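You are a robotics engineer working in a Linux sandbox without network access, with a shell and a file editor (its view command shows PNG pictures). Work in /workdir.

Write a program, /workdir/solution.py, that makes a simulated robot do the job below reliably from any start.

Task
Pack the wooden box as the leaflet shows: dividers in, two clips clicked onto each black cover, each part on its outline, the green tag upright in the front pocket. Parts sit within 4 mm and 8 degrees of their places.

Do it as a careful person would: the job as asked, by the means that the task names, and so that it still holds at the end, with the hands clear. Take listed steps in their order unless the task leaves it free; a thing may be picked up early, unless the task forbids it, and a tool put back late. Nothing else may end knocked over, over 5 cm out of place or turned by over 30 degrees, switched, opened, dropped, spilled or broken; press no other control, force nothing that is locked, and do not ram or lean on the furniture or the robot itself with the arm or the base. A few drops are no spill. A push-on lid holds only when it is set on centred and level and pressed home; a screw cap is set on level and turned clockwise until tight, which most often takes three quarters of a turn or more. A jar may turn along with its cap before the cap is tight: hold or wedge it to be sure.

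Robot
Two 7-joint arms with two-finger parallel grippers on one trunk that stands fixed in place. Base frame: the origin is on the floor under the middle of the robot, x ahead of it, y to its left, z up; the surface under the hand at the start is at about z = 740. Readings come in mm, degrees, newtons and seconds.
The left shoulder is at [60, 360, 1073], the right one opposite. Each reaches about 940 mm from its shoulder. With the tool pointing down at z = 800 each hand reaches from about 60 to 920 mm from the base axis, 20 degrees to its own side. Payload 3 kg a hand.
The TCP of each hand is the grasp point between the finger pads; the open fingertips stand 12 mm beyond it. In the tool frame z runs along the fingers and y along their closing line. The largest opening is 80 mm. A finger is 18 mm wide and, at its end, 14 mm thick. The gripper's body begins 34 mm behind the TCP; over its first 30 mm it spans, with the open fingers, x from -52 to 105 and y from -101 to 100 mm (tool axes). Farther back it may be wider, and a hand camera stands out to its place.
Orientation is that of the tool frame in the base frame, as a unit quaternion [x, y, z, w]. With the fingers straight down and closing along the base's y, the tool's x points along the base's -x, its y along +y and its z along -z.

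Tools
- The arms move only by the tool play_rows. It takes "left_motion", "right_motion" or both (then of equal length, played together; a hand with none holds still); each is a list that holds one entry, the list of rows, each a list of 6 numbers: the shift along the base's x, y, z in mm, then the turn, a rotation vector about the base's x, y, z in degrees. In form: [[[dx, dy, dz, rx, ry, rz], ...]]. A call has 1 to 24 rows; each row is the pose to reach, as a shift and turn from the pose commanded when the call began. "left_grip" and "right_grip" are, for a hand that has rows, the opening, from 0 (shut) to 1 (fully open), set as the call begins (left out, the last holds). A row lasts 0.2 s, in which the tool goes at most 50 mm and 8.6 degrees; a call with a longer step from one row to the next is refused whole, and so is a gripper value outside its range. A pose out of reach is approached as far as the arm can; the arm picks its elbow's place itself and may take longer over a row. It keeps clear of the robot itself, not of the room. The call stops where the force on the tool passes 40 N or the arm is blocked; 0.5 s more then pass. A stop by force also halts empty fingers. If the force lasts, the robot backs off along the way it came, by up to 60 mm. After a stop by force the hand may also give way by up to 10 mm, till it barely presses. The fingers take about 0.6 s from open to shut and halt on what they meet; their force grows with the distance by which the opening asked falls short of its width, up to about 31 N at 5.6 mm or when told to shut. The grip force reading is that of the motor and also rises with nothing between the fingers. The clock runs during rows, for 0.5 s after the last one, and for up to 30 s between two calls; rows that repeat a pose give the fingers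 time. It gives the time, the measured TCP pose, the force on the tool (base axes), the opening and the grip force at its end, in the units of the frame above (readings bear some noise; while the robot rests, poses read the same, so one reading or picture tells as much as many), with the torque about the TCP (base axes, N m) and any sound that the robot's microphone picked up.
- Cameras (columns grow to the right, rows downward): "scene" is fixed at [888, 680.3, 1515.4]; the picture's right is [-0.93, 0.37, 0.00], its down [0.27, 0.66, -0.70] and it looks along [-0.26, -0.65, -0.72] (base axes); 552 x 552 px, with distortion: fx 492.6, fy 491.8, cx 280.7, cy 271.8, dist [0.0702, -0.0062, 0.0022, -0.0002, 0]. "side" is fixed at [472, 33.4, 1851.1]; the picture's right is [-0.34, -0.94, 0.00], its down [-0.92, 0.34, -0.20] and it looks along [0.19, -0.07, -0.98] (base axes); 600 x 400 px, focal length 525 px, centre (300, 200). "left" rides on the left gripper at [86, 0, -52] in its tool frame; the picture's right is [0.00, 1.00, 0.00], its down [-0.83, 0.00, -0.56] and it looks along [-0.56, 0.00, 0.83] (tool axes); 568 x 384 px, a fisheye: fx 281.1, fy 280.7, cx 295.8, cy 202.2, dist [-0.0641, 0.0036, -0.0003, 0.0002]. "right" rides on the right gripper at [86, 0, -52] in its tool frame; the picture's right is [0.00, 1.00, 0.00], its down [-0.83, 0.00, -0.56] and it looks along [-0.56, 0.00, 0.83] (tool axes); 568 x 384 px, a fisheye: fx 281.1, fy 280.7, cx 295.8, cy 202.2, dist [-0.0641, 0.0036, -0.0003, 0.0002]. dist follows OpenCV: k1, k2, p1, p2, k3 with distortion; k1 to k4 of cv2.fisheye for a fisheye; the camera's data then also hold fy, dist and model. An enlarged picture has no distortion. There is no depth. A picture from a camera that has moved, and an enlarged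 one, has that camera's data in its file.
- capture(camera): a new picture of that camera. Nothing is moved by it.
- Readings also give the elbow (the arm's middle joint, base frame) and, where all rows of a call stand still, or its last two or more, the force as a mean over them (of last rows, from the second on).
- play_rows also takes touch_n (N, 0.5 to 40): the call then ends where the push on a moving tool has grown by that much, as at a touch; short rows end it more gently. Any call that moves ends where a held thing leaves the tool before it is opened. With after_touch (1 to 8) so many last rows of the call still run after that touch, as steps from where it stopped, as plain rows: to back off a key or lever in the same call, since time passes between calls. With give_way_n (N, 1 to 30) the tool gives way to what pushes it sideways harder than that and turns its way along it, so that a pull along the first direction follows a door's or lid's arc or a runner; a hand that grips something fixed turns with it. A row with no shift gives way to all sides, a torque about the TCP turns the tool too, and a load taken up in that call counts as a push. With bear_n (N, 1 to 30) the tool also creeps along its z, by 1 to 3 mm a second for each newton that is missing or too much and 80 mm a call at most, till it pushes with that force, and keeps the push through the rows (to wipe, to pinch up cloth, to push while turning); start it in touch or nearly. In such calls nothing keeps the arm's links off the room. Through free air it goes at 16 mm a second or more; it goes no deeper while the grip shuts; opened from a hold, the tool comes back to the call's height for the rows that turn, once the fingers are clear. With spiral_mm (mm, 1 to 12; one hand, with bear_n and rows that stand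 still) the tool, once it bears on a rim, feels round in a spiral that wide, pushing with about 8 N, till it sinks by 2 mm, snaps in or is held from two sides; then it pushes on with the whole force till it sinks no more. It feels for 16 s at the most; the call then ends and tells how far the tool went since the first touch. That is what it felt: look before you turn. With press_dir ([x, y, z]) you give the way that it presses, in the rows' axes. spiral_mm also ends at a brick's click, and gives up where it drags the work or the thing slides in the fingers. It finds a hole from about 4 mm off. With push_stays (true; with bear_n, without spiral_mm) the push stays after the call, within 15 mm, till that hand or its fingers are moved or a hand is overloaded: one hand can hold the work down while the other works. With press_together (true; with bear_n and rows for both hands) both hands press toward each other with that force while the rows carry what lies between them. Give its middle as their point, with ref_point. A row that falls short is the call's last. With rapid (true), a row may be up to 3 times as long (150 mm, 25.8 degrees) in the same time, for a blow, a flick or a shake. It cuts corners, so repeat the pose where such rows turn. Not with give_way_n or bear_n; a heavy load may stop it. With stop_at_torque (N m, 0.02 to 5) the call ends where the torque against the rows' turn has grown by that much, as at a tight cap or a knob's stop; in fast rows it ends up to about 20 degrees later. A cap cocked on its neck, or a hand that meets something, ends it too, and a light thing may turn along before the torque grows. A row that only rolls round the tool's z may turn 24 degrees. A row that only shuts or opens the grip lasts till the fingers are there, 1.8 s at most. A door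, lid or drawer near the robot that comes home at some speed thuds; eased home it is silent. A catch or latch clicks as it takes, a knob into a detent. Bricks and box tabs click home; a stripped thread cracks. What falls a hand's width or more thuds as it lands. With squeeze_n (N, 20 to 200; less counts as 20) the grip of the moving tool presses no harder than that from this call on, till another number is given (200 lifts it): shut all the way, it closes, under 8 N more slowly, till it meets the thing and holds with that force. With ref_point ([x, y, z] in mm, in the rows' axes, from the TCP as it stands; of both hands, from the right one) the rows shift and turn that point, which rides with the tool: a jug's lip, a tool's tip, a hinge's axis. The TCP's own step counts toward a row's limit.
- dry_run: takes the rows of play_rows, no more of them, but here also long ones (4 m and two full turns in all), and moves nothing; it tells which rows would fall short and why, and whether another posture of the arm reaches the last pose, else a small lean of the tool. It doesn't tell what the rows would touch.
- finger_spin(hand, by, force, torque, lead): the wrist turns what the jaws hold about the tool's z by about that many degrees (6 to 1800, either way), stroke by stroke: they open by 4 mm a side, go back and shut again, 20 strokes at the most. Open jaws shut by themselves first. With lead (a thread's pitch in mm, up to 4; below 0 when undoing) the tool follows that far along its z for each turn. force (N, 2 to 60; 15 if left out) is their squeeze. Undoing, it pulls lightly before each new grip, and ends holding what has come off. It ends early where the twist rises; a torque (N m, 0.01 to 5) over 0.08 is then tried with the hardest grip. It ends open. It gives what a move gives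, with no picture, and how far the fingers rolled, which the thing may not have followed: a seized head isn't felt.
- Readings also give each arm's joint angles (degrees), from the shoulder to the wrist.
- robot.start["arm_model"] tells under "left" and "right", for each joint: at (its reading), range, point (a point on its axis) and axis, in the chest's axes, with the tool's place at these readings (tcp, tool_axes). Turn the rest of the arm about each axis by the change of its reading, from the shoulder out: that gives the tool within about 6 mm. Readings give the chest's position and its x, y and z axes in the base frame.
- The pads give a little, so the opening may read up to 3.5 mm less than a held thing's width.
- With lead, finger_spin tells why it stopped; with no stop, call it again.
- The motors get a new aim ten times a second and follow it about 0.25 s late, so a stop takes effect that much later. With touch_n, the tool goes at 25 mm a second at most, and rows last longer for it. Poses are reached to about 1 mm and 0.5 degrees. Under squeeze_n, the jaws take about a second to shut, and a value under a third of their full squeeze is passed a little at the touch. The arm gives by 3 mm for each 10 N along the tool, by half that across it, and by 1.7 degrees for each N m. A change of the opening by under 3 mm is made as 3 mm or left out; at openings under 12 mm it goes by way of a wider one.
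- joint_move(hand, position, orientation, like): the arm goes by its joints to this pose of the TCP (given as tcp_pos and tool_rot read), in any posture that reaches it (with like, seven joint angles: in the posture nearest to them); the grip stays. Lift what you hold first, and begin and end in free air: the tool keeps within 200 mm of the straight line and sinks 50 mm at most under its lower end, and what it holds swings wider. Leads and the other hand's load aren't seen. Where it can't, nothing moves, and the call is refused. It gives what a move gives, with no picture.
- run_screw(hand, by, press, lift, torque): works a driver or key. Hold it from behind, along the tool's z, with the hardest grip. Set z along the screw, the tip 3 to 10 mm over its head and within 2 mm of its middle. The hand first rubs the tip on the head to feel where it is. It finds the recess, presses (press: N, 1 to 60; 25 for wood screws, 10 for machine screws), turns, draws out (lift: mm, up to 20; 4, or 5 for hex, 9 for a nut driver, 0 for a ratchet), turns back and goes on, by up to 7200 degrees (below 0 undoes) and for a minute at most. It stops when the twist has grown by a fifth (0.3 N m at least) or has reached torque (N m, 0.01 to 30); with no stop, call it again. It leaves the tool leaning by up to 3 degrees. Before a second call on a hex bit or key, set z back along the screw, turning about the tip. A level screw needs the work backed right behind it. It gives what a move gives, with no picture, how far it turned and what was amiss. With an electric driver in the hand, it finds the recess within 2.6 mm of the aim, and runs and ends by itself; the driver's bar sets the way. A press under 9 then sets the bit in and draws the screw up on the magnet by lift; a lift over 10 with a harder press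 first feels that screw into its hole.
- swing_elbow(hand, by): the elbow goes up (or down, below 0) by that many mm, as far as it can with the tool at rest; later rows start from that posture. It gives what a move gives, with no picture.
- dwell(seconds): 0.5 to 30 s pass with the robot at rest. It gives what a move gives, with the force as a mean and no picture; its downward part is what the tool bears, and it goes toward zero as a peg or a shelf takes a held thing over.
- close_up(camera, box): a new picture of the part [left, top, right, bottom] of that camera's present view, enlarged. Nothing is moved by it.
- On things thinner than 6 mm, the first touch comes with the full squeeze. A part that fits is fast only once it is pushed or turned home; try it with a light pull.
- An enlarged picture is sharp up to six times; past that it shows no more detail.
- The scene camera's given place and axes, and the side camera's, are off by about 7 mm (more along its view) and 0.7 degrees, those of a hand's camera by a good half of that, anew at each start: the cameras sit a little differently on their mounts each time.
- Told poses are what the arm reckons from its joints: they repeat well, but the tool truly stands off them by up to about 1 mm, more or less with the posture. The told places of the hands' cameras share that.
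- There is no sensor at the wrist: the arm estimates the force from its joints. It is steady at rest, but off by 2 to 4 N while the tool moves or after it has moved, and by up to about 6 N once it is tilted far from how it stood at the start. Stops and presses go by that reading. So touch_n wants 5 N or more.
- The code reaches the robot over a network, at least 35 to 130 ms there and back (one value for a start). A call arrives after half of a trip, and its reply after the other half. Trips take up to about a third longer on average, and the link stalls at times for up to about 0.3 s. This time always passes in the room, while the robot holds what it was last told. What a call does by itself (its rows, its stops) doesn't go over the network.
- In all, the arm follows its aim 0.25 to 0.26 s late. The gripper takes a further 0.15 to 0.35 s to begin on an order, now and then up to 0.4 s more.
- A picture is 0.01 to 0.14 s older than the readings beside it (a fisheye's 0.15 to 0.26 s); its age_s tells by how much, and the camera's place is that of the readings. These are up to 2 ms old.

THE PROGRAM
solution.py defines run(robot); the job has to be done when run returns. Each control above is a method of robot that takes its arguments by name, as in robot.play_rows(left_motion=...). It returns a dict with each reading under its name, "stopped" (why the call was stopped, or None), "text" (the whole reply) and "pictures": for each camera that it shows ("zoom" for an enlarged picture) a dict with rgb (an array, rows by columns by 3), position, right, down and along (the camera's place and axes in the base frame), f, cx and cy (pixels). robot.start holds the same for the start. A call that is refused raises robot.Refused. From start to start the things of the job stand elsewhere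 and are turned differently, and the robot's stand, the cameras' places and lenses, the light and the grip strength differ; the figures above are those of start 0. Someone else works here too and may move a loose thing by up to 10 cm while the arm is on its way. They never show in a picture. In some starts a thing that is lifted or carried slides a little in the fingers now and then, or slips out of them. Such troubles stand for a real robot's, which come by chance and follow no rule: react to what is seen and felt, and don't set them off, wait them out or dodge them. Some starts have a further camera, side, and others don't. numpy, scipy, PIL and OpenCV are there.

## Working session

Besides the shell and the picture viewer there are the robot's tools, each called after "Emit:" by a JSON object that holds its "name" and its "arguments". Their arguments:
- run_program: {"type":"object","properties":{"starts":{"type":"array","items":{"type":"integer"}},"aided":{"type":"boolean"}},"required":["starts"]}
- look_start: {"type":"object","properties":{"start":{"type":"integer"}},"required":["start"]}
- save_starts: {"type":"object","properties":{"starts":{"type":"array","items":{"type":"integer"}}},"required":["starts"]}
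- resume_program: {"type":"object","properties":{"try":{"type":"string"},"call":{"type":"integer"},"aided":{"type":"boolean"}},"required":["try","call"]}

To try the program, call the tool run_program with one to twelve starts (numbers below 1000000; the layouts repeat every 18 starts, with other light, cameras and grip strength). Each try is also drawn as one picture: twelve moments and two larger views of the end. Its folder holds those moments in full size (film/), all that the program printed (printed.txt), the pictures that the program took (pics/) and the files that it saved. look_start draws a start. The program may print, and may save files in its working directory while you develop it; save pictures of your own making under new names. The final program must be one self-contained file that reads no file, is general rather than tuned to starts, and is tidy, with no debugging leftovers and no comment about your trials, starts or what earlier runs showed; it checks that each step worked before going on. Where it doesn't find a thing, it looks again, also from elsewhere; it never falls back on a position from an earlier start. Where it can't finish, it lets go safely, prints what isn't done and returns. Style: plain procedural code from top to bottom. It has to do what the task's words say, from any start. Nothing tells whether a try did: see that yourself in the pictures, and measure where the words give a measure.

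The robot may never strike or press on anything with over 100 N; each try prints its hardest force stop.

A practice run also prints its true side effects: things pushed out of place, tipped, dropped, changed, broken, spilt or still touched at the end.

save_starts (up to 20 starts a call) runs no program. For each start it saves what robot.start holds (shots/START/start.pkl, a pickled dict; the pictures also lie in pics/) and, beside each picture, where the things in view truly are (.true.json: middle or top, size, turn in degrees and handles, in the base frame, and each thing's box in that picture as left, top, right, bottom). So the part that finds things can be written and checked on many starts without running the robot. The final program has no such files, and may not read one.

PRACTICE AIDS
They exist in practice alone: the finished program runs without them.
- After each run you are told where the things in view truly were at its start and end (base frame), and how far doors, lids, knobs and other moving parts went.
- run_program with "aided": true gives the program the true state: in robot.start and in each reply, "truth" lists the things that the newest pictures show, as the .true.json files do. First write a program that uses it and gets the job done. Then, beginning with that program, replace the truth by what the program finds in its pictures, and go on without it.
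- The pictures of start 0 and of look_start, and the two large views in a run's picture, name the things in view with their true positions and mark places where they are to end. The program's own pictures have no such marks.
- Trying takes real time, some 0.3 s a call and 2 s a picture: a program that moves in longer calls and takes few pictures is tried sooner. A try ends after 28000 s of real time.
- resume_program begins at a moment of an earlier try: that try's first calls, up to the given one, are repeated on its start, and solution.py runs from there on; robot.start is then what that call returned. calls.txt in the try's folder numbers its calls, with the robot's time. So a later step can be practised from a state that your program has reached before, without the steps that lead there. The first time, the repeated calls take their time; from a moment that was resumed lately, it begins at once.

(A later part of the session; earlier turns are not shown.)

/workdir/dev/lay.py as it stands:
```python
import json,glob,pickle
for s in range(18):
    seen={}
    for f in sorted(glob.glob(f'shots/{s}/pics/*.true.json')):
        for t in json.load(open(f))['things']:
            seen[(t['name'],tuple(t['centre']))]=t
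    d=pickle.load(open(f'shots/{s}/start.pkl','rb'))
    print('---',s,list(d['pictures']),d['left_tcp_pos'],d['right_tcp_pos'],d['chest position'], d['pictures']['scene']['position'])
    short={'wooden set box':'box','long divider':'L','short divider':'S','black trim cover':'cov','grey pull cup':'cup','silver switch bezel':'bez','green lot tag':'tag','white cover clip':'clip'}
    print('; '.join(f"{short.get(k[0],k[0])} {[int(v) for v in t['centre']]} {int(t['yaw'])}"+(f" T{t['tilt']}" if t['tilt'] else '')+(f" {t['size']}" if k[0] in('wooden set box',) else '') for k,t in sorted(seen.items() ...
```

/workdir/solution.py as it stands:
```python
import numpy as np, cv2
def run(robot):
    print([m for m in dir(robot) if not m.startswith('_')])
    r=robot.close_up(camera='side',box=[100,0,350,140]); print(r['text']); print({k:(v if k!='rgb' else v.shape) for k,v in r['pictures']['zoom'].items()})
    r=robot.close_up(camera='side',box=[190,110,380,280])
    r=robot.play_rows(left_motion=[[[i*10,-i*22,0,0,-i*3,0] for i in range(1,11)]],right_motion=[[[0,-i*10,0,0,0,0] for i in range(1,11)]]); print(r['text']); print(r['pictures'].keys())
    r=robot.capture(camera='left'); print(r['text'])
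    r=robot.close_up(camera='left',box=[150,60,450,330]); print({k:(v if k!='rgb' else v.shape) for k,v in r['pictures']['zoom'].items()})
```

View /workdir/runs/002_start0/pics/001_zoom.png

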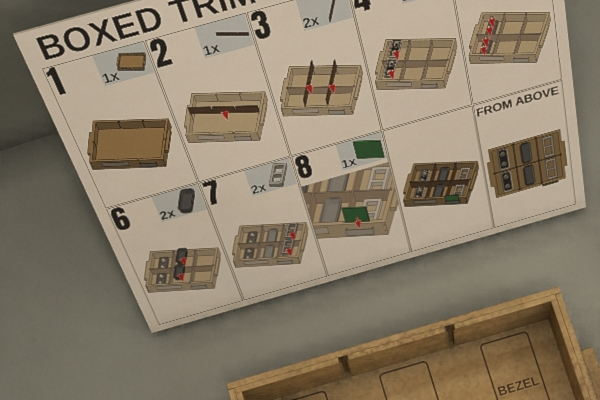

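View /workdir/runs/002_start0/pics/002_zoom.png

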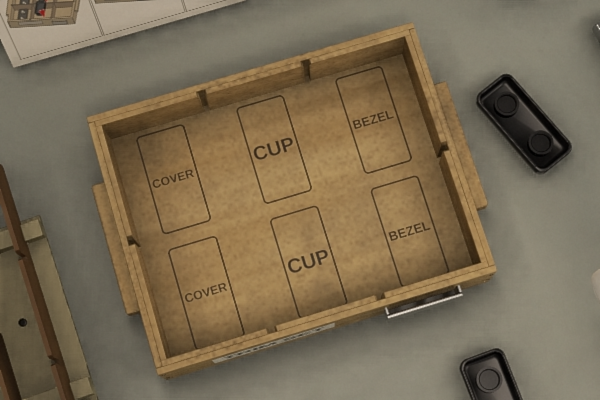

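View /workdir/runs/002_start0/pics/005_zoom.png

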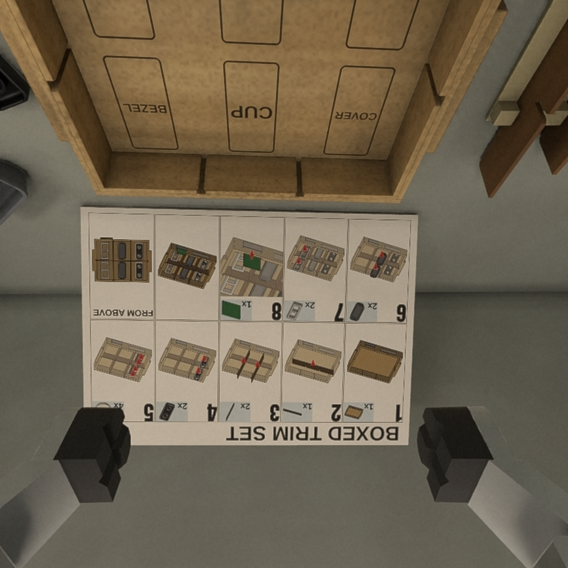

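View /workdir/runs/002_start0/film.png

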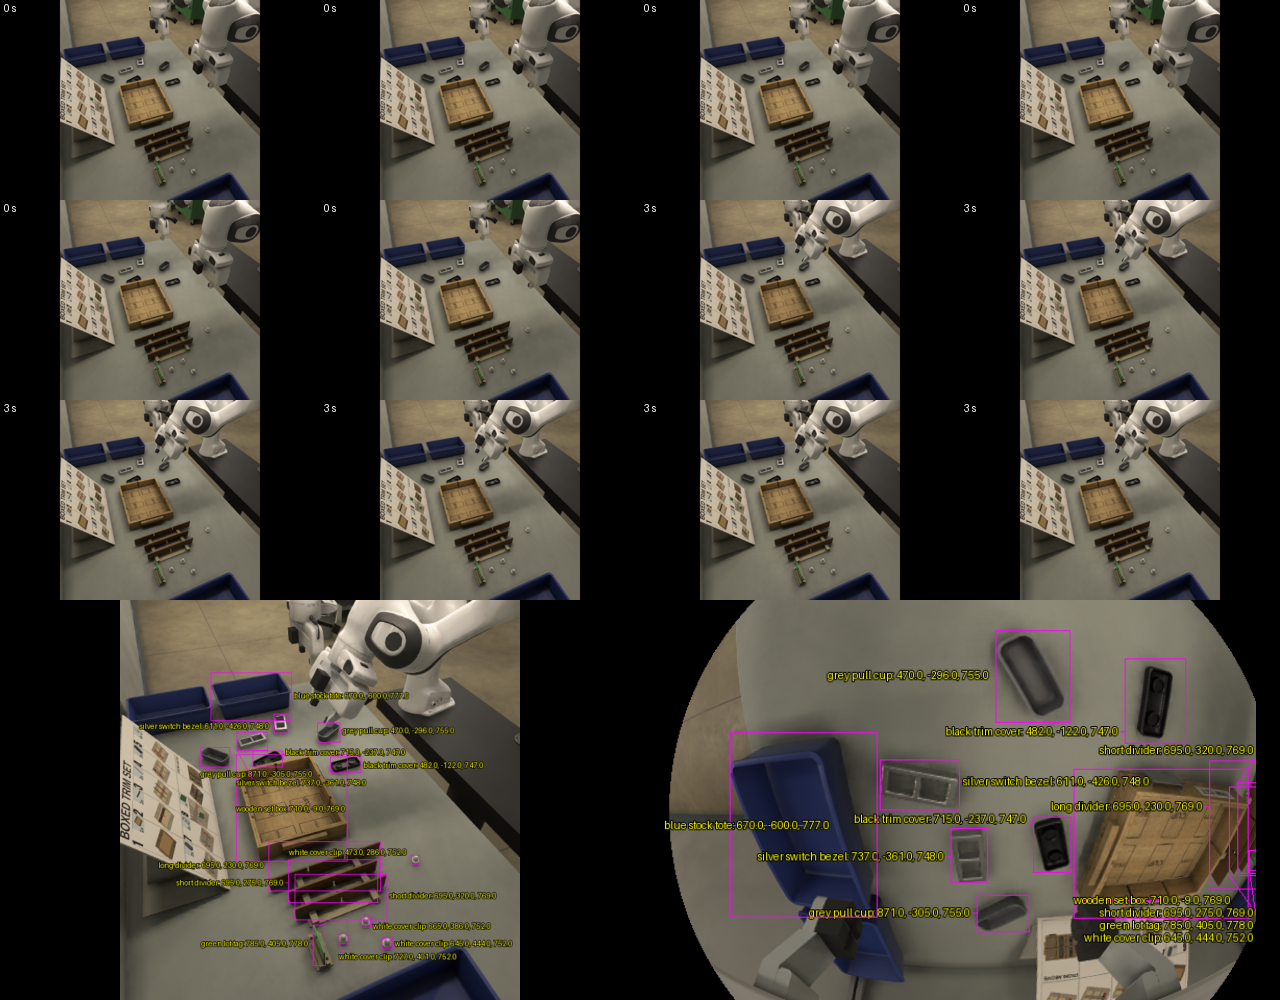

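```bash
cd /workdir; cat > dev/base.py <<'E'
import numpy as np, cv2
from scipy.spatial.transform import Rotation as Rot
def down(yaw,tilt=0):
    return Rot.from_euler('z',yaw,degrees=True)*Rot.from_euler('y',-tilt,degrees=True)*Rot.from_quat([0,1,0,0])
class A:
    def __init__(s,robot):
        s.r=robot; s.last=robot.start
        s.cmd={h:(np.array(robot.start[h+'_tcp_pos'],float),Rot.from_quat(robot.start[h+'_tool_rot'])) for h in('left','right')}
    def go(s,h,p,R=None,grip=None,step=40,n=None,**kw):
        p0,R0=s.cmd[h]; p=np.array(p,float); R=R0 if R is None else R
        rv=(R*R0.inv()).as_rotvec(degrees=True)
        if n is None: n=int(max(1,np.ceil(np.linalg.norm(p-p0)/step),np.ceil(np.linalg.norm(rv)/8)))
        rows=[list(np.r_[(p-p0),rv]*i/n) for i in range(1,n+1)]
        a={h+'_motion':[[[float(v) for v in r] for r in rows]]}
        if grip is not None: a[h+'_grip']=grip
        r=s.r.play_rows(**a,**kw); s.last=r
        s.cmd[h]=(p,R)
        if r['stopped']:
            print('STOP',r['stopped']); s.cmd[h]=(np.array(r[h+'_tcp_pos'],float),Rot.from_quat(r[h+'_tool_rot']))
        return r
def proj(c,P):
    P=np.atleast_2d(P)-c['position']; X=P@c['right'];Y=P@c['down'];Z=P@c['along']
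    if c.get('model')=='fisheye':
        r=np.hypot(X,Y)+1e-12; t=np.arctan2(r,Z); k=c['dist']; td=t*(1+k[0]*t**2+k[1]*t**4+k[2]*t**6+k[3]*t**8)
        return np.c_[c['f']*td*X/r+c['cx'],c['fy']*td*Y/r+c['cy']]
    return np.c_[c['f']*X/Z+c['cx'],c['f']*Y/Z+c['cy']]
def zoom(robot,h,P,half):
    c=robot.capture(camera=h)['pictures'][h]
    u,v=proj(c,P)[0]
    return robot.close_up(camera=h,box=[int(u-half),int(v-half),int(u+half),int(v+half)])
E
cat dev/base.py > solution.py; cat >> solution.py <<'E'
def run(robot):
    a=A(robot)
    for b in ([160,170,260,270],[250,170,350,270],[330,170,430,270],[160,240,260,340],[250,240,350,340],[330,240,430,340]):
        r=robot.close_up(camera='left',box=b); print(r['text'])
    print(robot.start.keys())
    print(r.keys())
    print(r['truth'])
E
```

```text
(no output)
```

Emit:
{"name": "resume_program", "arguments": {"try": "002_start0", "call": 3, "aided": true}}

```text
start 0: the program ran to its end; ended at 3 s after 6 calls; force stops 0; side effects: none; picture: runs/003_start0/film.png
truly, at the start (base frame, mm): wooden set box middle [710.0, -9.0, 769.0], turned -93.0 degrees; long divider middle [695.0, 230.0, 769.0], turned 0.0 degrees; short divider middle [695.0, 320.0, 769.0], turned 0.0 degrees; short divider middle [695.0, 275.0, 769.0], turned 0.0 degrees; black trim cover middle [482.0, -122.0, 747.0], turned -90.0 degrees; grey pull cup middle [470.0, -296.0, 755.0], turned -59.0 degrees; silver switch bezel middle [611.0, -426.0, 748.0], turned -13.0 degrees; black trim cover middle [715.0, -237.0, 747.0], turned -71.0 degrees; grey pull cup middle [871.0, -305.0, 755.0], turned 40.0 degrees; silver switch bezel middle [737.0, -361.0, 748.0], turned 96.0 degrees; green lot tag middle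 [785.0, 405.0, 778.0], turned -90.0 degrees; white cover clip middle [473.0, 286.0, 752.0], turned -77.0 degrees; white cover clip middle [645.0, 444.0, 752.0], turned -63.0 degrees; white cover clip middle [665.0, 386.0, 752.0], turned -92.0 degrees; white cover clip middle [727.0, 401.0, 752.0], turned 171.0 degrees
truly, at the end (base frame, mm): wooden set box middle [710.0, -9.0, 769.0], turned -93.0 degrees; long divider middle [695.0, 230.0, 769.0], turned 0.0 degrees; short divider middle [695.0, 320.0, 769.0], turned 0.0 degrees; short divider middle [695.0, 275.0, 769.0], turned 0.0 degrees; black trim cover middle [482.0, -122.0, 747.0], turned -90.0 degrees; grey pull cup middle [470.0, -296.0, 755.0], turned -59.0 degrees; silver switch bezel middle [611.0, -426.0, 748.0], turned -13.0 degrees; black trim cover middle [715.0, -237.0, 747.0], turned -71.0 degrees; grey pull cup middle [871.0, -305.0, 755.0], turned 40.0 degrees; silver switch bezel middle [737.0, -361.0, 748.0], turned 96.0 degrees; green lot tag middle [785.0, 405.0, 778.0], turned -90.0 degrees; white cover clip middle [473.0, 286.0, 752.0], turned -77.0 degrees; white cover clip middle [645.0, 444.0, 752.0], turned -63.0 degrees; white cover clip middle [665.0, 386.0, 752.0], turned -92.0 degrees; white cover clip middle [727.0, 401.0, 752.0], turned 171.0 degrees; blue stock tote middle [670.0, -600.0, 777.0], turned -90.0 degrees
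's z of", 'chest position', 'chest axes', 'truth', 'pictures', 'arm_model'])
dict_keys(['stopped', 'text', '4.25 times; it has an f, cx and cy of its own', 'truth', 'pictures'])
[{'name': 'wooden set box', 'centre': [710.0, -9.0, 769.0], 'size': [330.0, 247.0, 58.0], 'yaw': -93.0, 'tilt': 0, 'foot_top_z': [740.0, 798.0]}, {'name': 'long divider', 'centre': [695.0, 230.0, 769.0], 'size': [290.0, 4.0, 46.0], 'yaw': 0.0, 'tilt': 0, 'foot_top_z': [746.0, 792.0]}, {'name': 'short divider', 'centre': [695.0, 320.0, 769.0], 'size': [224.0, 4.0, 46.0], 'yaw': 0.0, 'tilt': 0, 'foot_top_z': [746.0, 792.0]}, {'name': 'short divider', 'centre': [695.0, 275.0, 769.0], 'size': [224.0, 4.0, 46.0], 'yaw': 0.0, 'tilt': 0, 'foot_top_z': [746.0, 792.0]}, {'name': 'black trim cover', 'centre': [482.0, -122.0, 747.0], 'size': [42.0, 96.0, 15.0], 'yaw': -90.0, 'tilt': 0, 'foot_top_z': [740.0, 755.0]}, {'name': 'grey pull cup', 'centre': [470.0, -296.0, 755.0], 'size': [42.0, 94.0, 30.0], 'yaw': -59.0, 'tilt': 0, 'foot_top_z': [740.0, 770.0]}, {'name': 'silver switch bezel', 'centre': [611.0, -426.0, 748.0], 'size': [44.0, 96.0, 17.0], 'yaw': -13.0, 'tilt': 0, 'foot_top_z': [740.0, 757.0]}, {'name': 'black trim cover', 'centre': [715.0, -237.0, 747.0], 'size': [42.0, 96.0, 15.0], 'yaw': -71.0, 'tilt': 0, 'foot_top_z': [740.0, 755.0]}, {'name': 'grey pull cup', 'centre': [871.0, -305.0, 755.0], 'size': [42.0, 94.0, 30.0], 'yaw': 40.0, 'tilt': 0, 'foot_top_z': [740.0, 770.0]}, {'name': 'silver switch bezel', 'centre': [737.0, -361.0, 748.0], 'size': [44.0, 96.0, 17.0], 'yaw': 96.0, 'tilt': 0, 'foot_top_z': [740.0, 757.0]}, {'name': 'green lot tag', 'centre': [785.0, 405.0, 778.0], 'size': [60.0, 4.0, 64.0], 'yaw': -90.0, 'tilt': 0, 'foot_top_z': [746.0, 810.0]}, {'name': 'white cover clip', 'centre':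 [473.0, 286.0, 752.0], 'size': [20.0, 19.0, 24.0], 'yaw': -77.0, 'tilt': 0, 'foot_top_z': [740.0, 764.0]}, {'name': 'white cover clip', 'centre': [645.0, 444.0, 752.0], 'size': [20.0, 19.0, 24.0], 'yaw': -63.0, 'tilt': 0, 'foot_top_z': [740.0, 764.0]}, {'name': 'white cover clip', 'centre': [665.0, 386.0, 752.0], 'size': [20.0, 19.0, 24.0], 'yaw': -92.0, 'tilt': 0, 'foot_top_z': [740.0, 764.0]}, {'name': 'white cover clip', 'centre': [727.0, 401.0, 752.0], 'size': [20.0, 19.0, 24.0], 'yaw': 171.0, 'tilt': 0, 'foot_top_z': [740.0, 764.0]}, {'name': 'blue stock tote', 'centre': [670.0, -600.0, 777.0], 'size': [160.0, 270.0, 75.0], 'yaw': -90.0, 'tilt': 0, 'foot_top_z': [740.0, 815.0]}]
```

```bash
cd /workdir; cat > dev/mont.py <<'E'
import sys
from PIL import Image, ImageDraw
# usage: mont.py cols size rot files...
cols=int(sys.argv[1]); size=int(sys.argv[2]); rot=int(sys.argv[3]); fs=sys.argv[4:]
ims=[Image.open(f).convert('RGB').rotate(rot) for f in fs]
ims=[i.resize((size,int(i.height*size/i.width)),Image.LANCZOS) for i in ims]
h=max(i.height for i in ims)
W=Image.new('RGB',(size*cols,h*((len(ims)+cols-1)//cols)))
for k,i in enumerate(ims):
    ImageDraw.Draw(i).text((3,3),fs[k].split('/')[-1],fill=(255,255,0))
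    W.paste(i,(size*(k%cols),h*(k//cols)))
W.save('/workdir/dev/m.png')
E
ls runs/003_start0/pics; python3 dev/mont.py 3 568 180 $(ls -r runs/003_start0/pics/*zoom.png)
```

```text
004_zoom.json
004_zoom.png
005_zoom.json
005_zoom.png
006_zoom.json
006_zoom.png
007_zoom.json
007_zoom.png
008_zoom.json
008_zoom.png
009_zoom.json
009_zoom.png
```

View /workdir/dev/m.png

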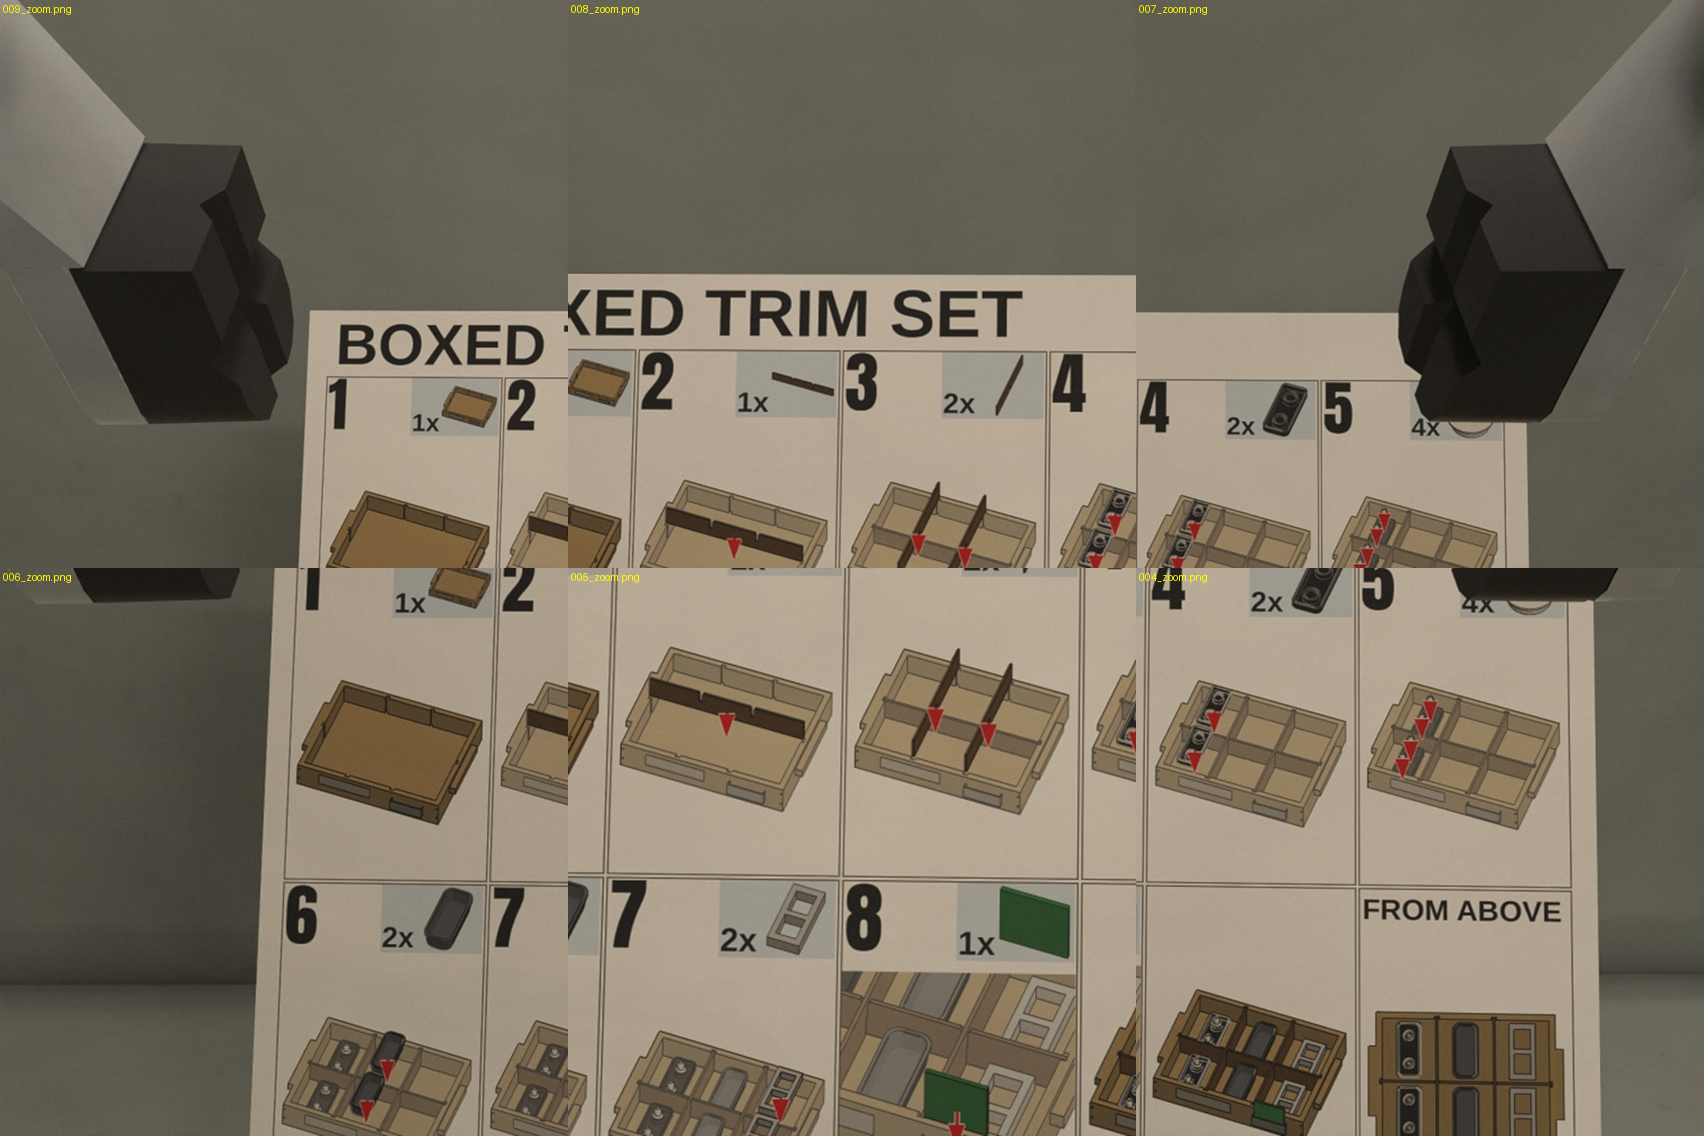

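```bash
cd /workdir; cat dev/base.py > solution.py; cat >> solution.py <<'E'
def view(a,h,P,yaw,elev,dist,halves):
    # camera looks at P with elevation angle from vertical elev
    R=down(yaw,elev-34.2)
    al=R.apply([-0.562,0,0.827]); cam=np.array(P)-al*dist
    tcp=cam-R.apply([86,0,-52])
    p0,_=a.cmd[h]
    if p0[2]<900: a.go(h,[p0[0],p0[1],900])
    a.go(h,[tcp[0],tcp[1],max(tcp[2],900)],R); r=a.go(h,tcp,R)
    print(np.round(tcp),r[h+'_tcp_pos'])
    for hf in halves: zoom(a.r,h,np.array(P,float),hf)
def run(robot):
    a=A(robot)
    view(a,'left',[473,286,752],0,0,170,[47])
    view(a,'left',[473,286,752],0,60,170,[47])
    view(a,'right',[482,-122,750],0,0,170,[100])
    view(a,'right',[482,-122,750],0,50,170,[80])
    view(a,'right',[470,-296,755],0,0,190,[100])
    view(a,'right',[470,-296,755],0,55,190,[100])
    view(a,'right',[611,-426,750],0,0,170,[100])
    view(a,'right',[611,-426,750],0,50,170,[100])
    view(a,'right',[590,-95,780],0,0,170,[100])
    view(a,'right',[590,-95,780],0,50,170,[100])
    view(a,'right',[590,-45,780],0,0,170,[60])
    a.go('right',[500,-350,1000],down(0))
    view(a,'left',[695,275,770],0,0,300,[150])
    view(a,'left',[695,275,770],-60,50,300,[150])
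    view(a,'left',[785,405,778],0,45,200,[80])
    view(a,'left',[785,405,778],-60,45,200,[80])
E
```

```text
(no output)
```

Emit:
{"name": "run_program", "arguments": {"starts": [0]}}

```text
start 0: the program ran to its end; ended at 67 s after 72 calls; force stops 0; side effects: none; picture: runs/004_start0/film.png
truly, at the start (base frame, mm): wooden set box middle [710.0, -9.0, 769.0], turned -93.0 degrees; long divider middle [695.0, 230.0, 769.0], turned 0.0 degrees; short divider middle [695.0, 320.0, 769.0], turned 0.0 degrees; short divider middle [695.0, 275.0, 769.0], turned 0.0 degrees; black trim cover middle [482.0, -122.0, 747.0], turned -90.0 degrees; grey pull cup middle [470.0, -296.0, 755.0], turned -59.0 degrees; silver switch bezel middle [611.0, -426.0, 748.0], turned -13.0 degrees; black trim cover middle [715.0, -237.0, 747.0], turned -71.0 degrees; grey pull cup middle [871.0, -305.0, 755.0], turned 40.0 degrees; silver switch bezel middle [737.0, -361.0, 748.0], turned 96.0 degrees; green lot tag middle [785.0, 405.0, 778.0], turned -90.0 degrees; white cover clip middle [473.0, 286.0, 752.0], turned -77.0 degrees; white cover clip middle [645.0, 444.0, 752.0], turned -63.0 degrees; white cover clip middle [665.0, 386.0, 752.0], turned -92.0 degrees; white cover clip middle [727.0, 401.0, 752.0], turned 171.0 degrees
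truly, at the end (base frame, mm): wooden set box middle [710.0, -9.0, 769.0], turned -93.0 degrees; long divider middle [695.0, 230.0, 769.0], turned 0.0 degrees; short divider middle [695.0, 320.0, 769.0], turned 0.0 degrees; short divider middle [695.0, 275.0, 769.0], turned 0.0 degrees; black trim cover middle [482.0, -122.0, 747.0], turned -90.0 degrees; grey pull cup middle [470.0, -296.0, 755.0], turned -59.0 degrees; silver switch bezel middle [611.0, -426.0, 748.0], turned -13.0 degrees; black trim cover middle [715.0, -237.0, 747.0], turned -71.0 degrees; grey pull cup middle [871.0, -305.0, 755.0], turned 40.0 degrees; silver switch bezel middle [737.0, -361.0, 748.0], turned 96.0 degrees; green lot tag middle [785.0, 405.0, 778.0], turned -90.0 degrees; white cover clip middle [473.0, 286.0, 752.0], turned -77.0 degrees; white cover clip middle [645.0, 444.0, 752.0], turned -63.0 degrees; white cover clip middle [665.0, 386.0, 752.0], turned -92.0 degrees; white cover clip middle [727.0, 401.0, 752.0], turned 171.0 degrees; blue stock tote middle [670.0, 600.0, 777.0], turned -90.0 degrees
[515. 286. 831.] [514.8, 285.4, 830.5]
[426. 286. 828.] [425.7, 285.7, 827.8]
[ 524. -122.  829.] [524.1, -121.6, 828.7]
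[ 449. -122.  833.] [448.6, -122.0, 833.1]
[ 512. -296.  854.] [511.8, -296.6, 853.7]
[ 413. -296.  846.] [413.4, -296.0, 846.2]
[ 653. -426.  829.] [652.8, -426.0, 828.9]
[ 578. -426.  833.] [577.4, -425.8, 832.8]
[632. -95. 859.] [631.6, -94.7, 859.3]
[557. -95. 863.] [557.0, -95.4, 863.0]
[632. -45. 859.] [631.9, -45.3, 858.9]
[737. 275. 979.] [726.6, 275.6, 975.9]
[629. 390. 936.] [618.5, 389.5, 933.9]
[738. 405. 884.] [727.3, 405.0, 881.3]
[761. 446. 884.] [751.6, 446.3, 882.4]
```

```bash
cd /workdir; python3 dev/mont.py 3 568 180 $(ls runs/004_start0/pics/*zoom.png | head -9)
```

```text
(no output)
```

View /workdir/dev/m.png

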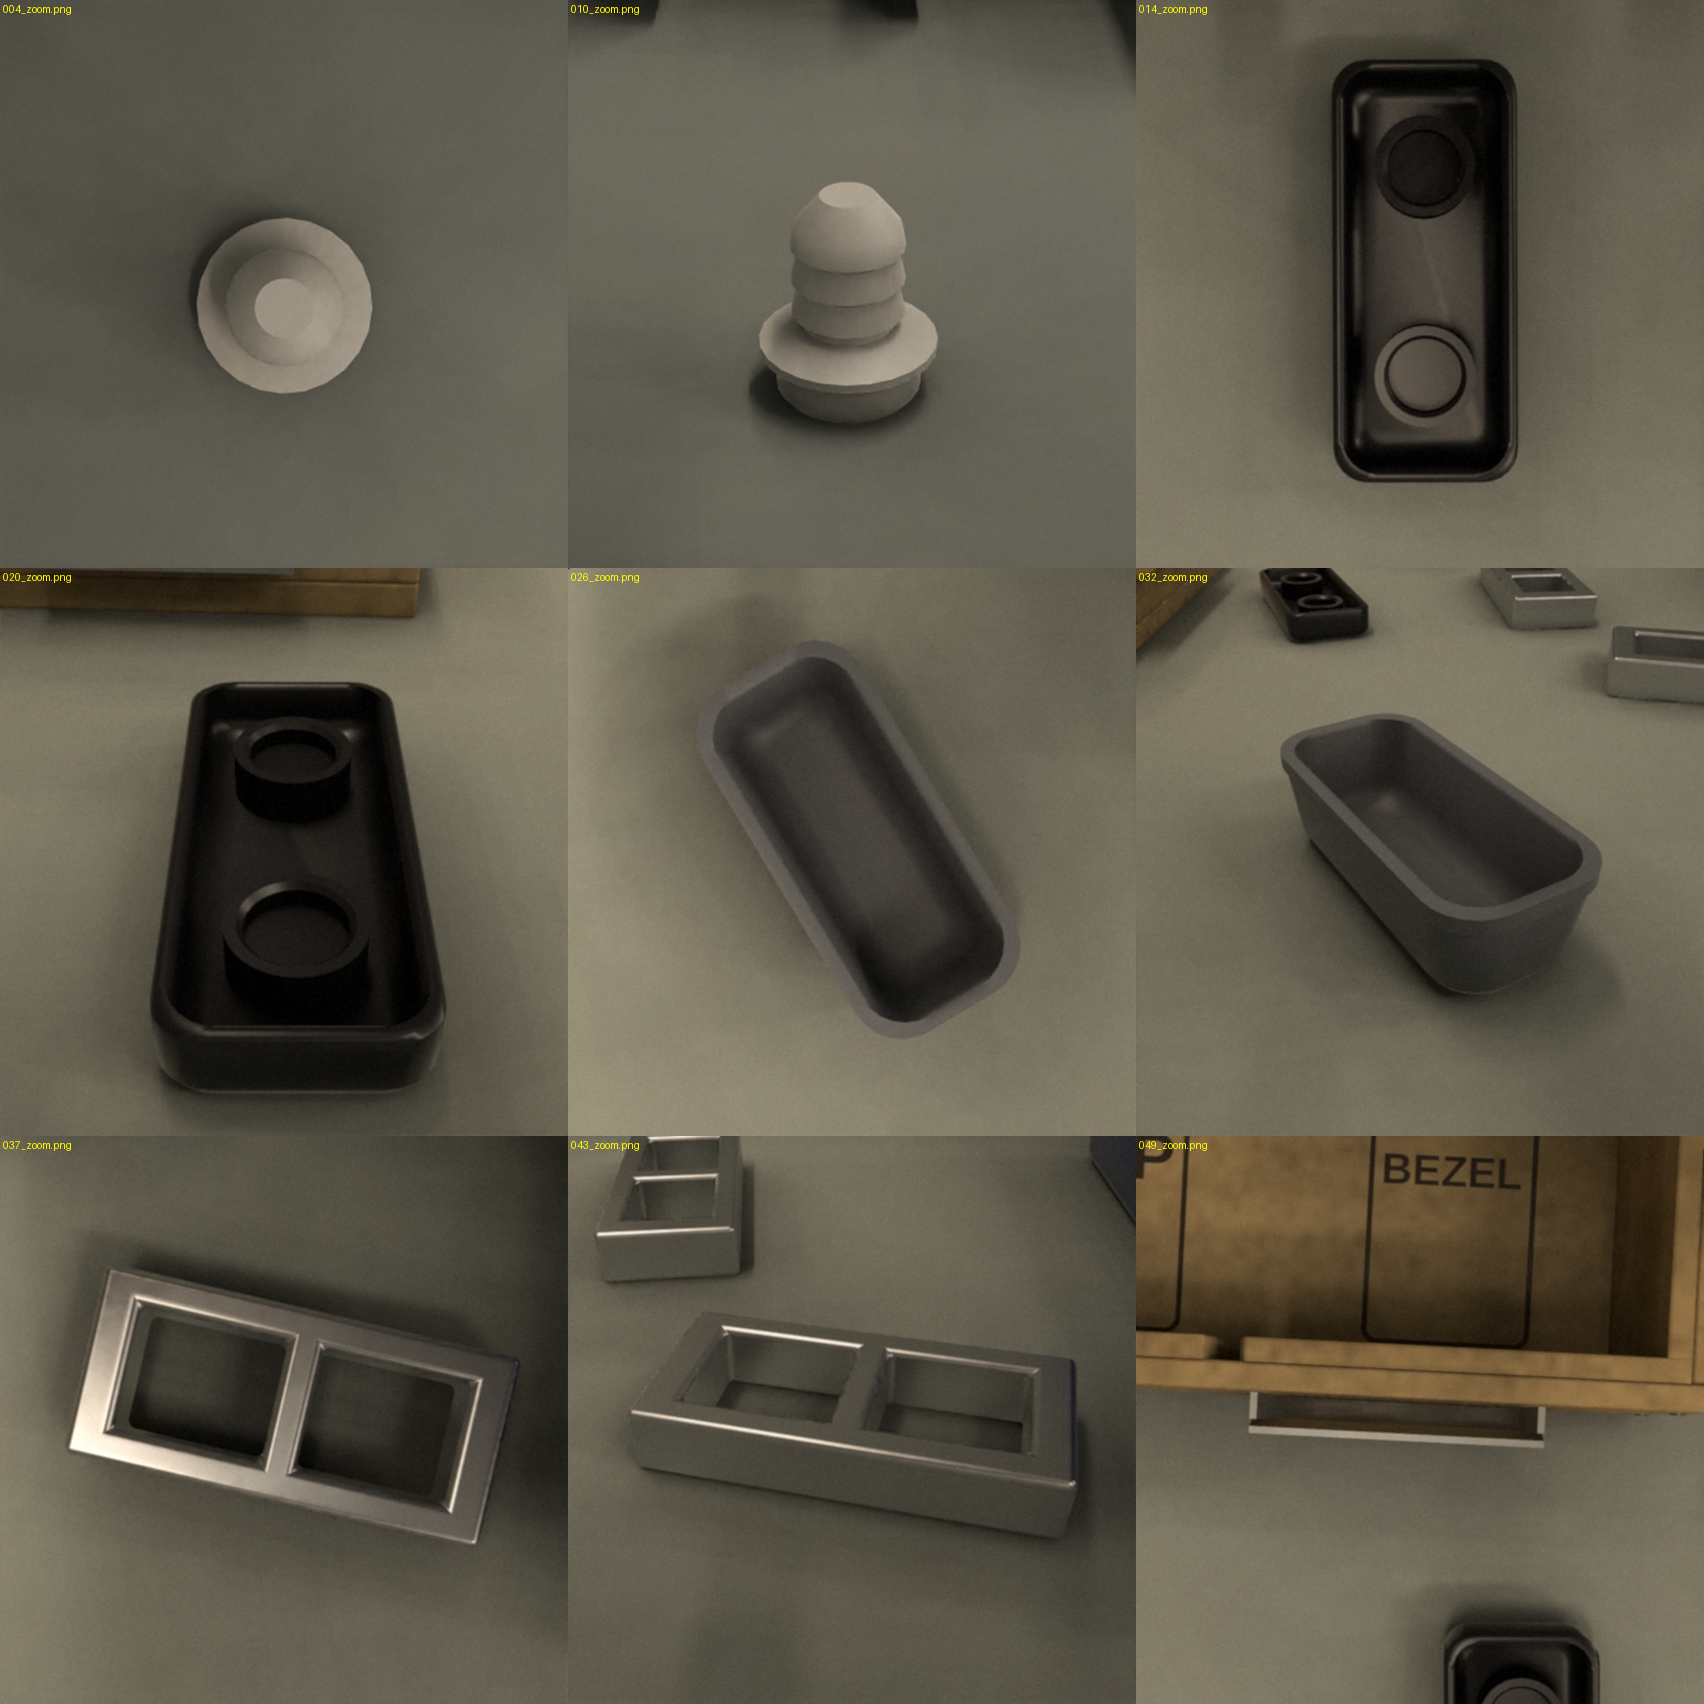

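```bash
cd /workdir; python3 dev/mont.py 3 568 180 $(ls runs/004_start0/pics/*zoom.png | tail -6); cat runs/004_start0/calls.txt | tail -30
```

```text
43 40.8 s close_up
44 41.8 s play_rows
45 43.8 s play_rows
46 44.6 s play_rows
47 44.6 s capture
48 44.7 s close_up
49 45.7 s play_rows
50 47.6 s play_rows
51 48.6 s play_rows
52 48.7 s capture
53 48.8 s close_up
54 51.3 s play_rows
55 52.4 s play_rows
56 55.2 s play_rows
57 56.0 s play_rows
58 56.1 s capture
59 56.1 s close_up
60 59.1 s play_rows
61 59.8 s play_rows
62 59.9 s capture
63 60.0 s close_up
64 62.2 s play_rows
65 62.9 s play_rows
66 63.0 s capture
67 63.1 s close_up
68 63.9 s play_rows
69 66.0 s play_rows
70 66.8 s play_rows
71 66.9 s capture
72 67.0 s close_up
```

View /workdir/dev/m.png

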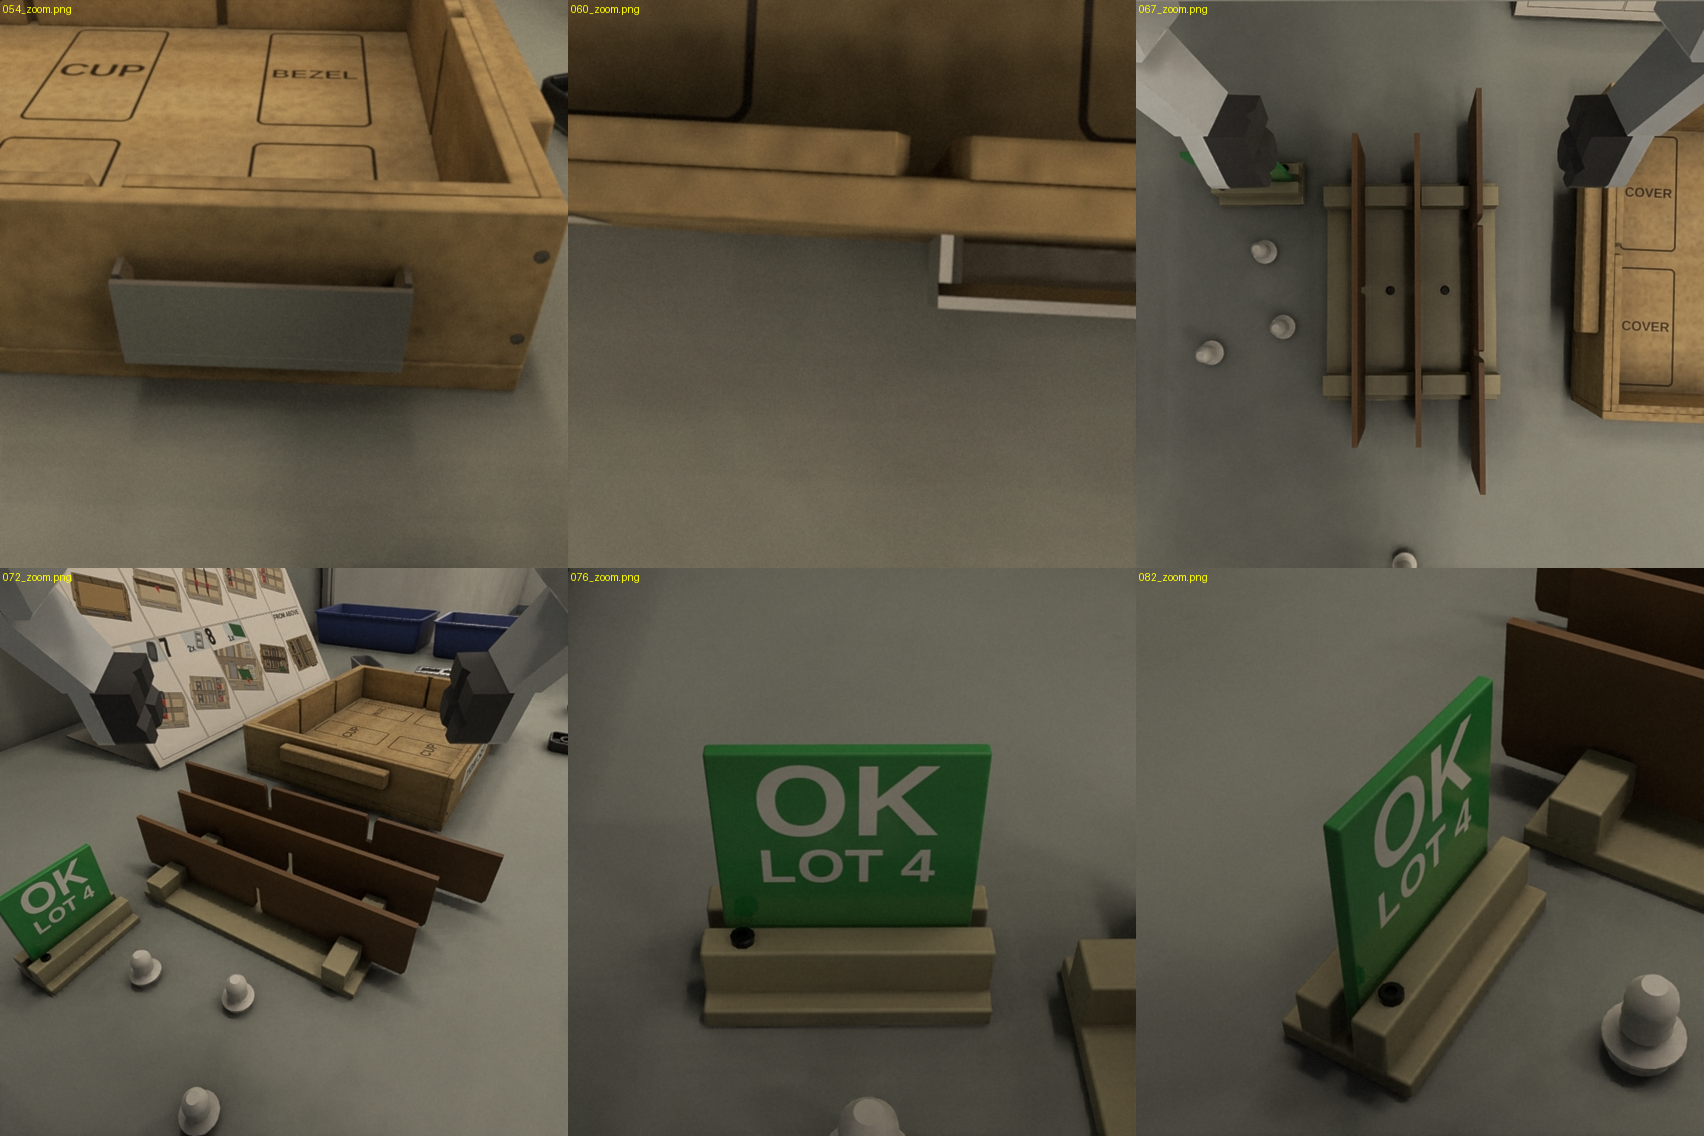

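```bash
cd /workdir
python3 - <<'E'
import pickle,numpy as np
from scipy.spatial.transform import Rotation as Rot
np.set_printoptions(precision=4,suppress=True,linewidth=200)
for s in range(0,18,2):
    d=pickle.load(open(f'shots/{s}/start.pkl','rb'))
    for h in('left','right'):
        c=d['pictures'][h]; R=Rot.from_quat(d[h+'_tool_rot'])
        m=d['arm_model'][h]
        print(s,h,R.inv().apply(c['position']-d[h+'_tcp_pos']).round(1),R.inv().apply(c['along']),np.round(np.array(m['tcp'])+d['chest position']-d[h+'_tcp_pos'],1),c['f'],c['fy'],c['cx'],c['cy'],c['dist'],c['rgb'].shape)
E
cat dev/base.py > solution.py; cat >> solution.py <<'E'
def run(robot):
    a=A(robot)
    r=robot.dry_run(left_motion=[[[100,0,-100,0,0,0],[300,-300,-250,0,0,0],[400,-500,-250,0,0,0],[0,0,0,0,0,150]]]); print(r)
    r=robot.dry_run(left_motion=[[[100,0,-100,0,0,0]]]); print(r)
    r=robot.dry_run(left_motion=[[[0,-450,0,0,0,0]]]); print(r)
    r=robot.dry_run(left_motion=[[[360,0,-280,0,0,0]]]); print(r)
    a.go('left',[426,286,828],down(0,26))
    print(a.go('left',[426,286,900])['text'])
    print(a.go('left',[737,275,979],down(0,-34))['text'])
E
```

```text
0 left [ 86.7   0.  -53. ] [-0.5619 -0.0003  0.8272] [ 0.  -0.2  0. ] 281.1 280.7 295.8 202.2 [-0.0641  0.0036 -0.0003  0.0002] (384, 568, 3)
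0 right [ 85.6   0.7 -52.8] [-0.5619  0.0002  0.8272] [ 0.1 -0.2  0.1] 281.1 280.7 295.8 202.2 [-0.0641  0.0036 -0.0003  0.0002] (384, 568, 3)
2 left [ 86.3   0.1 -53.1] [-0.5623 -0.0008  0.827 ] [0.2 0.1 0.1] 281.1 280.7 295.8 202.2 [-0.0641  0.0036 -0.0003  0.0002] (384, 568, 3)
2 right [ 85.5   0.6 -52.7] [-0.5626 -0.0006  0.8267] [0.2 0.1 0. ] 281.1 280.7 295.8 202.2 [-0.0641  0.0036 -0.0003  0.0002] (384, 568, 3)
4 left [ 86.3   0.4 -53.1] [-0.5627  0.0004  0.8267] [ 0.3 -0.3  0.2] 281.1 280.7 295.8 202.2 [-0.0641  0.0036 -0.0003  0.0002] (384, 568, 3)
4 right [ 85.3  -0.5 -52.9] [-0.5632  0.0014  0.8262] [ 0.2 -0.2  0.1] 281.1 280.7 295.8 202.2 [-0.0641  0.0036 -0.0003  0.0002] (384, 568, 3)
6 left [ 86.6   0.1 -53.1] [-0.5622 -0.0011  0.827 ] [-0.1 -0.3  0. ] 281.1 280.7 295.8 202.2 [-0.0641  0.0036 -0.0003  0.0002] (384, 568, 3)
6 right [ 85.2   0.1 -53. ] [-0.5613 -0.0013  0.8276] [ 0.  -0.4 -0.1] 281.1 280.7 295.8 202.2 [-0.0641  0.0036 -0.0003  0.0002] (384, 568, 3)
8 left [ 87.2   0.1 -52.7] [-0.5623 -0.0014  0.8268] [ 0.1 -0.3  0.2] 281.1 280.7 295.8 202.2 [-0.0641  0.0036 -0.0003  0.0002] (384, 568, 3)
8 right [ 86.8   1.4 -52.9] [-0.5622 -0.001   0.827 ] [ 0.  -0.2  0.2] 281.1 280.7 295.8 202.2 [-0.0641  0.0036 -0.0003  0.0002] (384, 568, 3)
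10 left [ 86.4  -0.3 -52.7] [-0.5624  0.001   0.8269] [ 0.  -0.2 -0.2] 281.1 280.7 295.8 202.2 [-0.0641  0.0036 -0.0003  0.0002] (384, 568, 3)
10 right [ 87.4  -0.  -52.4] [-0.5626  0.0002  0.8268] [-0.1 -0.1 -0.1] 281.1 280.7 295.8 202.2 [-0.0641  0.0036 -0.0003  0.0002] (384, 568, 3)
12 left [ 86.4  -0.1 -53.2] [-0.5619  0.0019  0.8273] [ 0.  -0.1 -0.1] 281.1 280.7 295.8 202.2 [-0.0641  0.0036 -0.0003  0.0002] (384, 568, 3)
12 right [ 87.   -0.8 -52.7] [-0.5629  0.0011  0.8265] [-0.2 -0.2 -0.1] 281.1 280.7 295.8 202.2 [-0.0641  0.0036 -0.0003  0.0002] (384, 568, 3)
14 left [ 86.6  -0.1 -53.2] [-0.5618  0.0016  0.8272] [ 0.1 -0.3 -0.2] 281.1 280.7 295.8 202.2 [-0.0641  0.0036 -0.0003  0.0002] (384, 568, 3)
14 right [ 85.1   0.6 -52.8] [-0.5619  0.0004  0.8272] [ 0.  -0.3 -0.1] 281.1 280.7 295.8 202.2 [-0.0641  0.0036 -0.0003  0.0002] (384, 568, 3)
16 left [ 86.6   0.2 -52.7] [-0.5645 -0.0007  0.8255] [ 0.  -0.1 -0.1] 281.1 280.7 295.8 202.2 [-0.0641  0.0036 -0.0003  0.0002] (384, 568, 3)
16 right [ 85.3   0.6 -52.7] [-0.5627 -0.0002  0.8267] [0.1 0.  0. ] 281.1 280.7 295.8 202.2 [-0.0641  0.0036 -0.0003  0.0002] (384, 568, 3)
```

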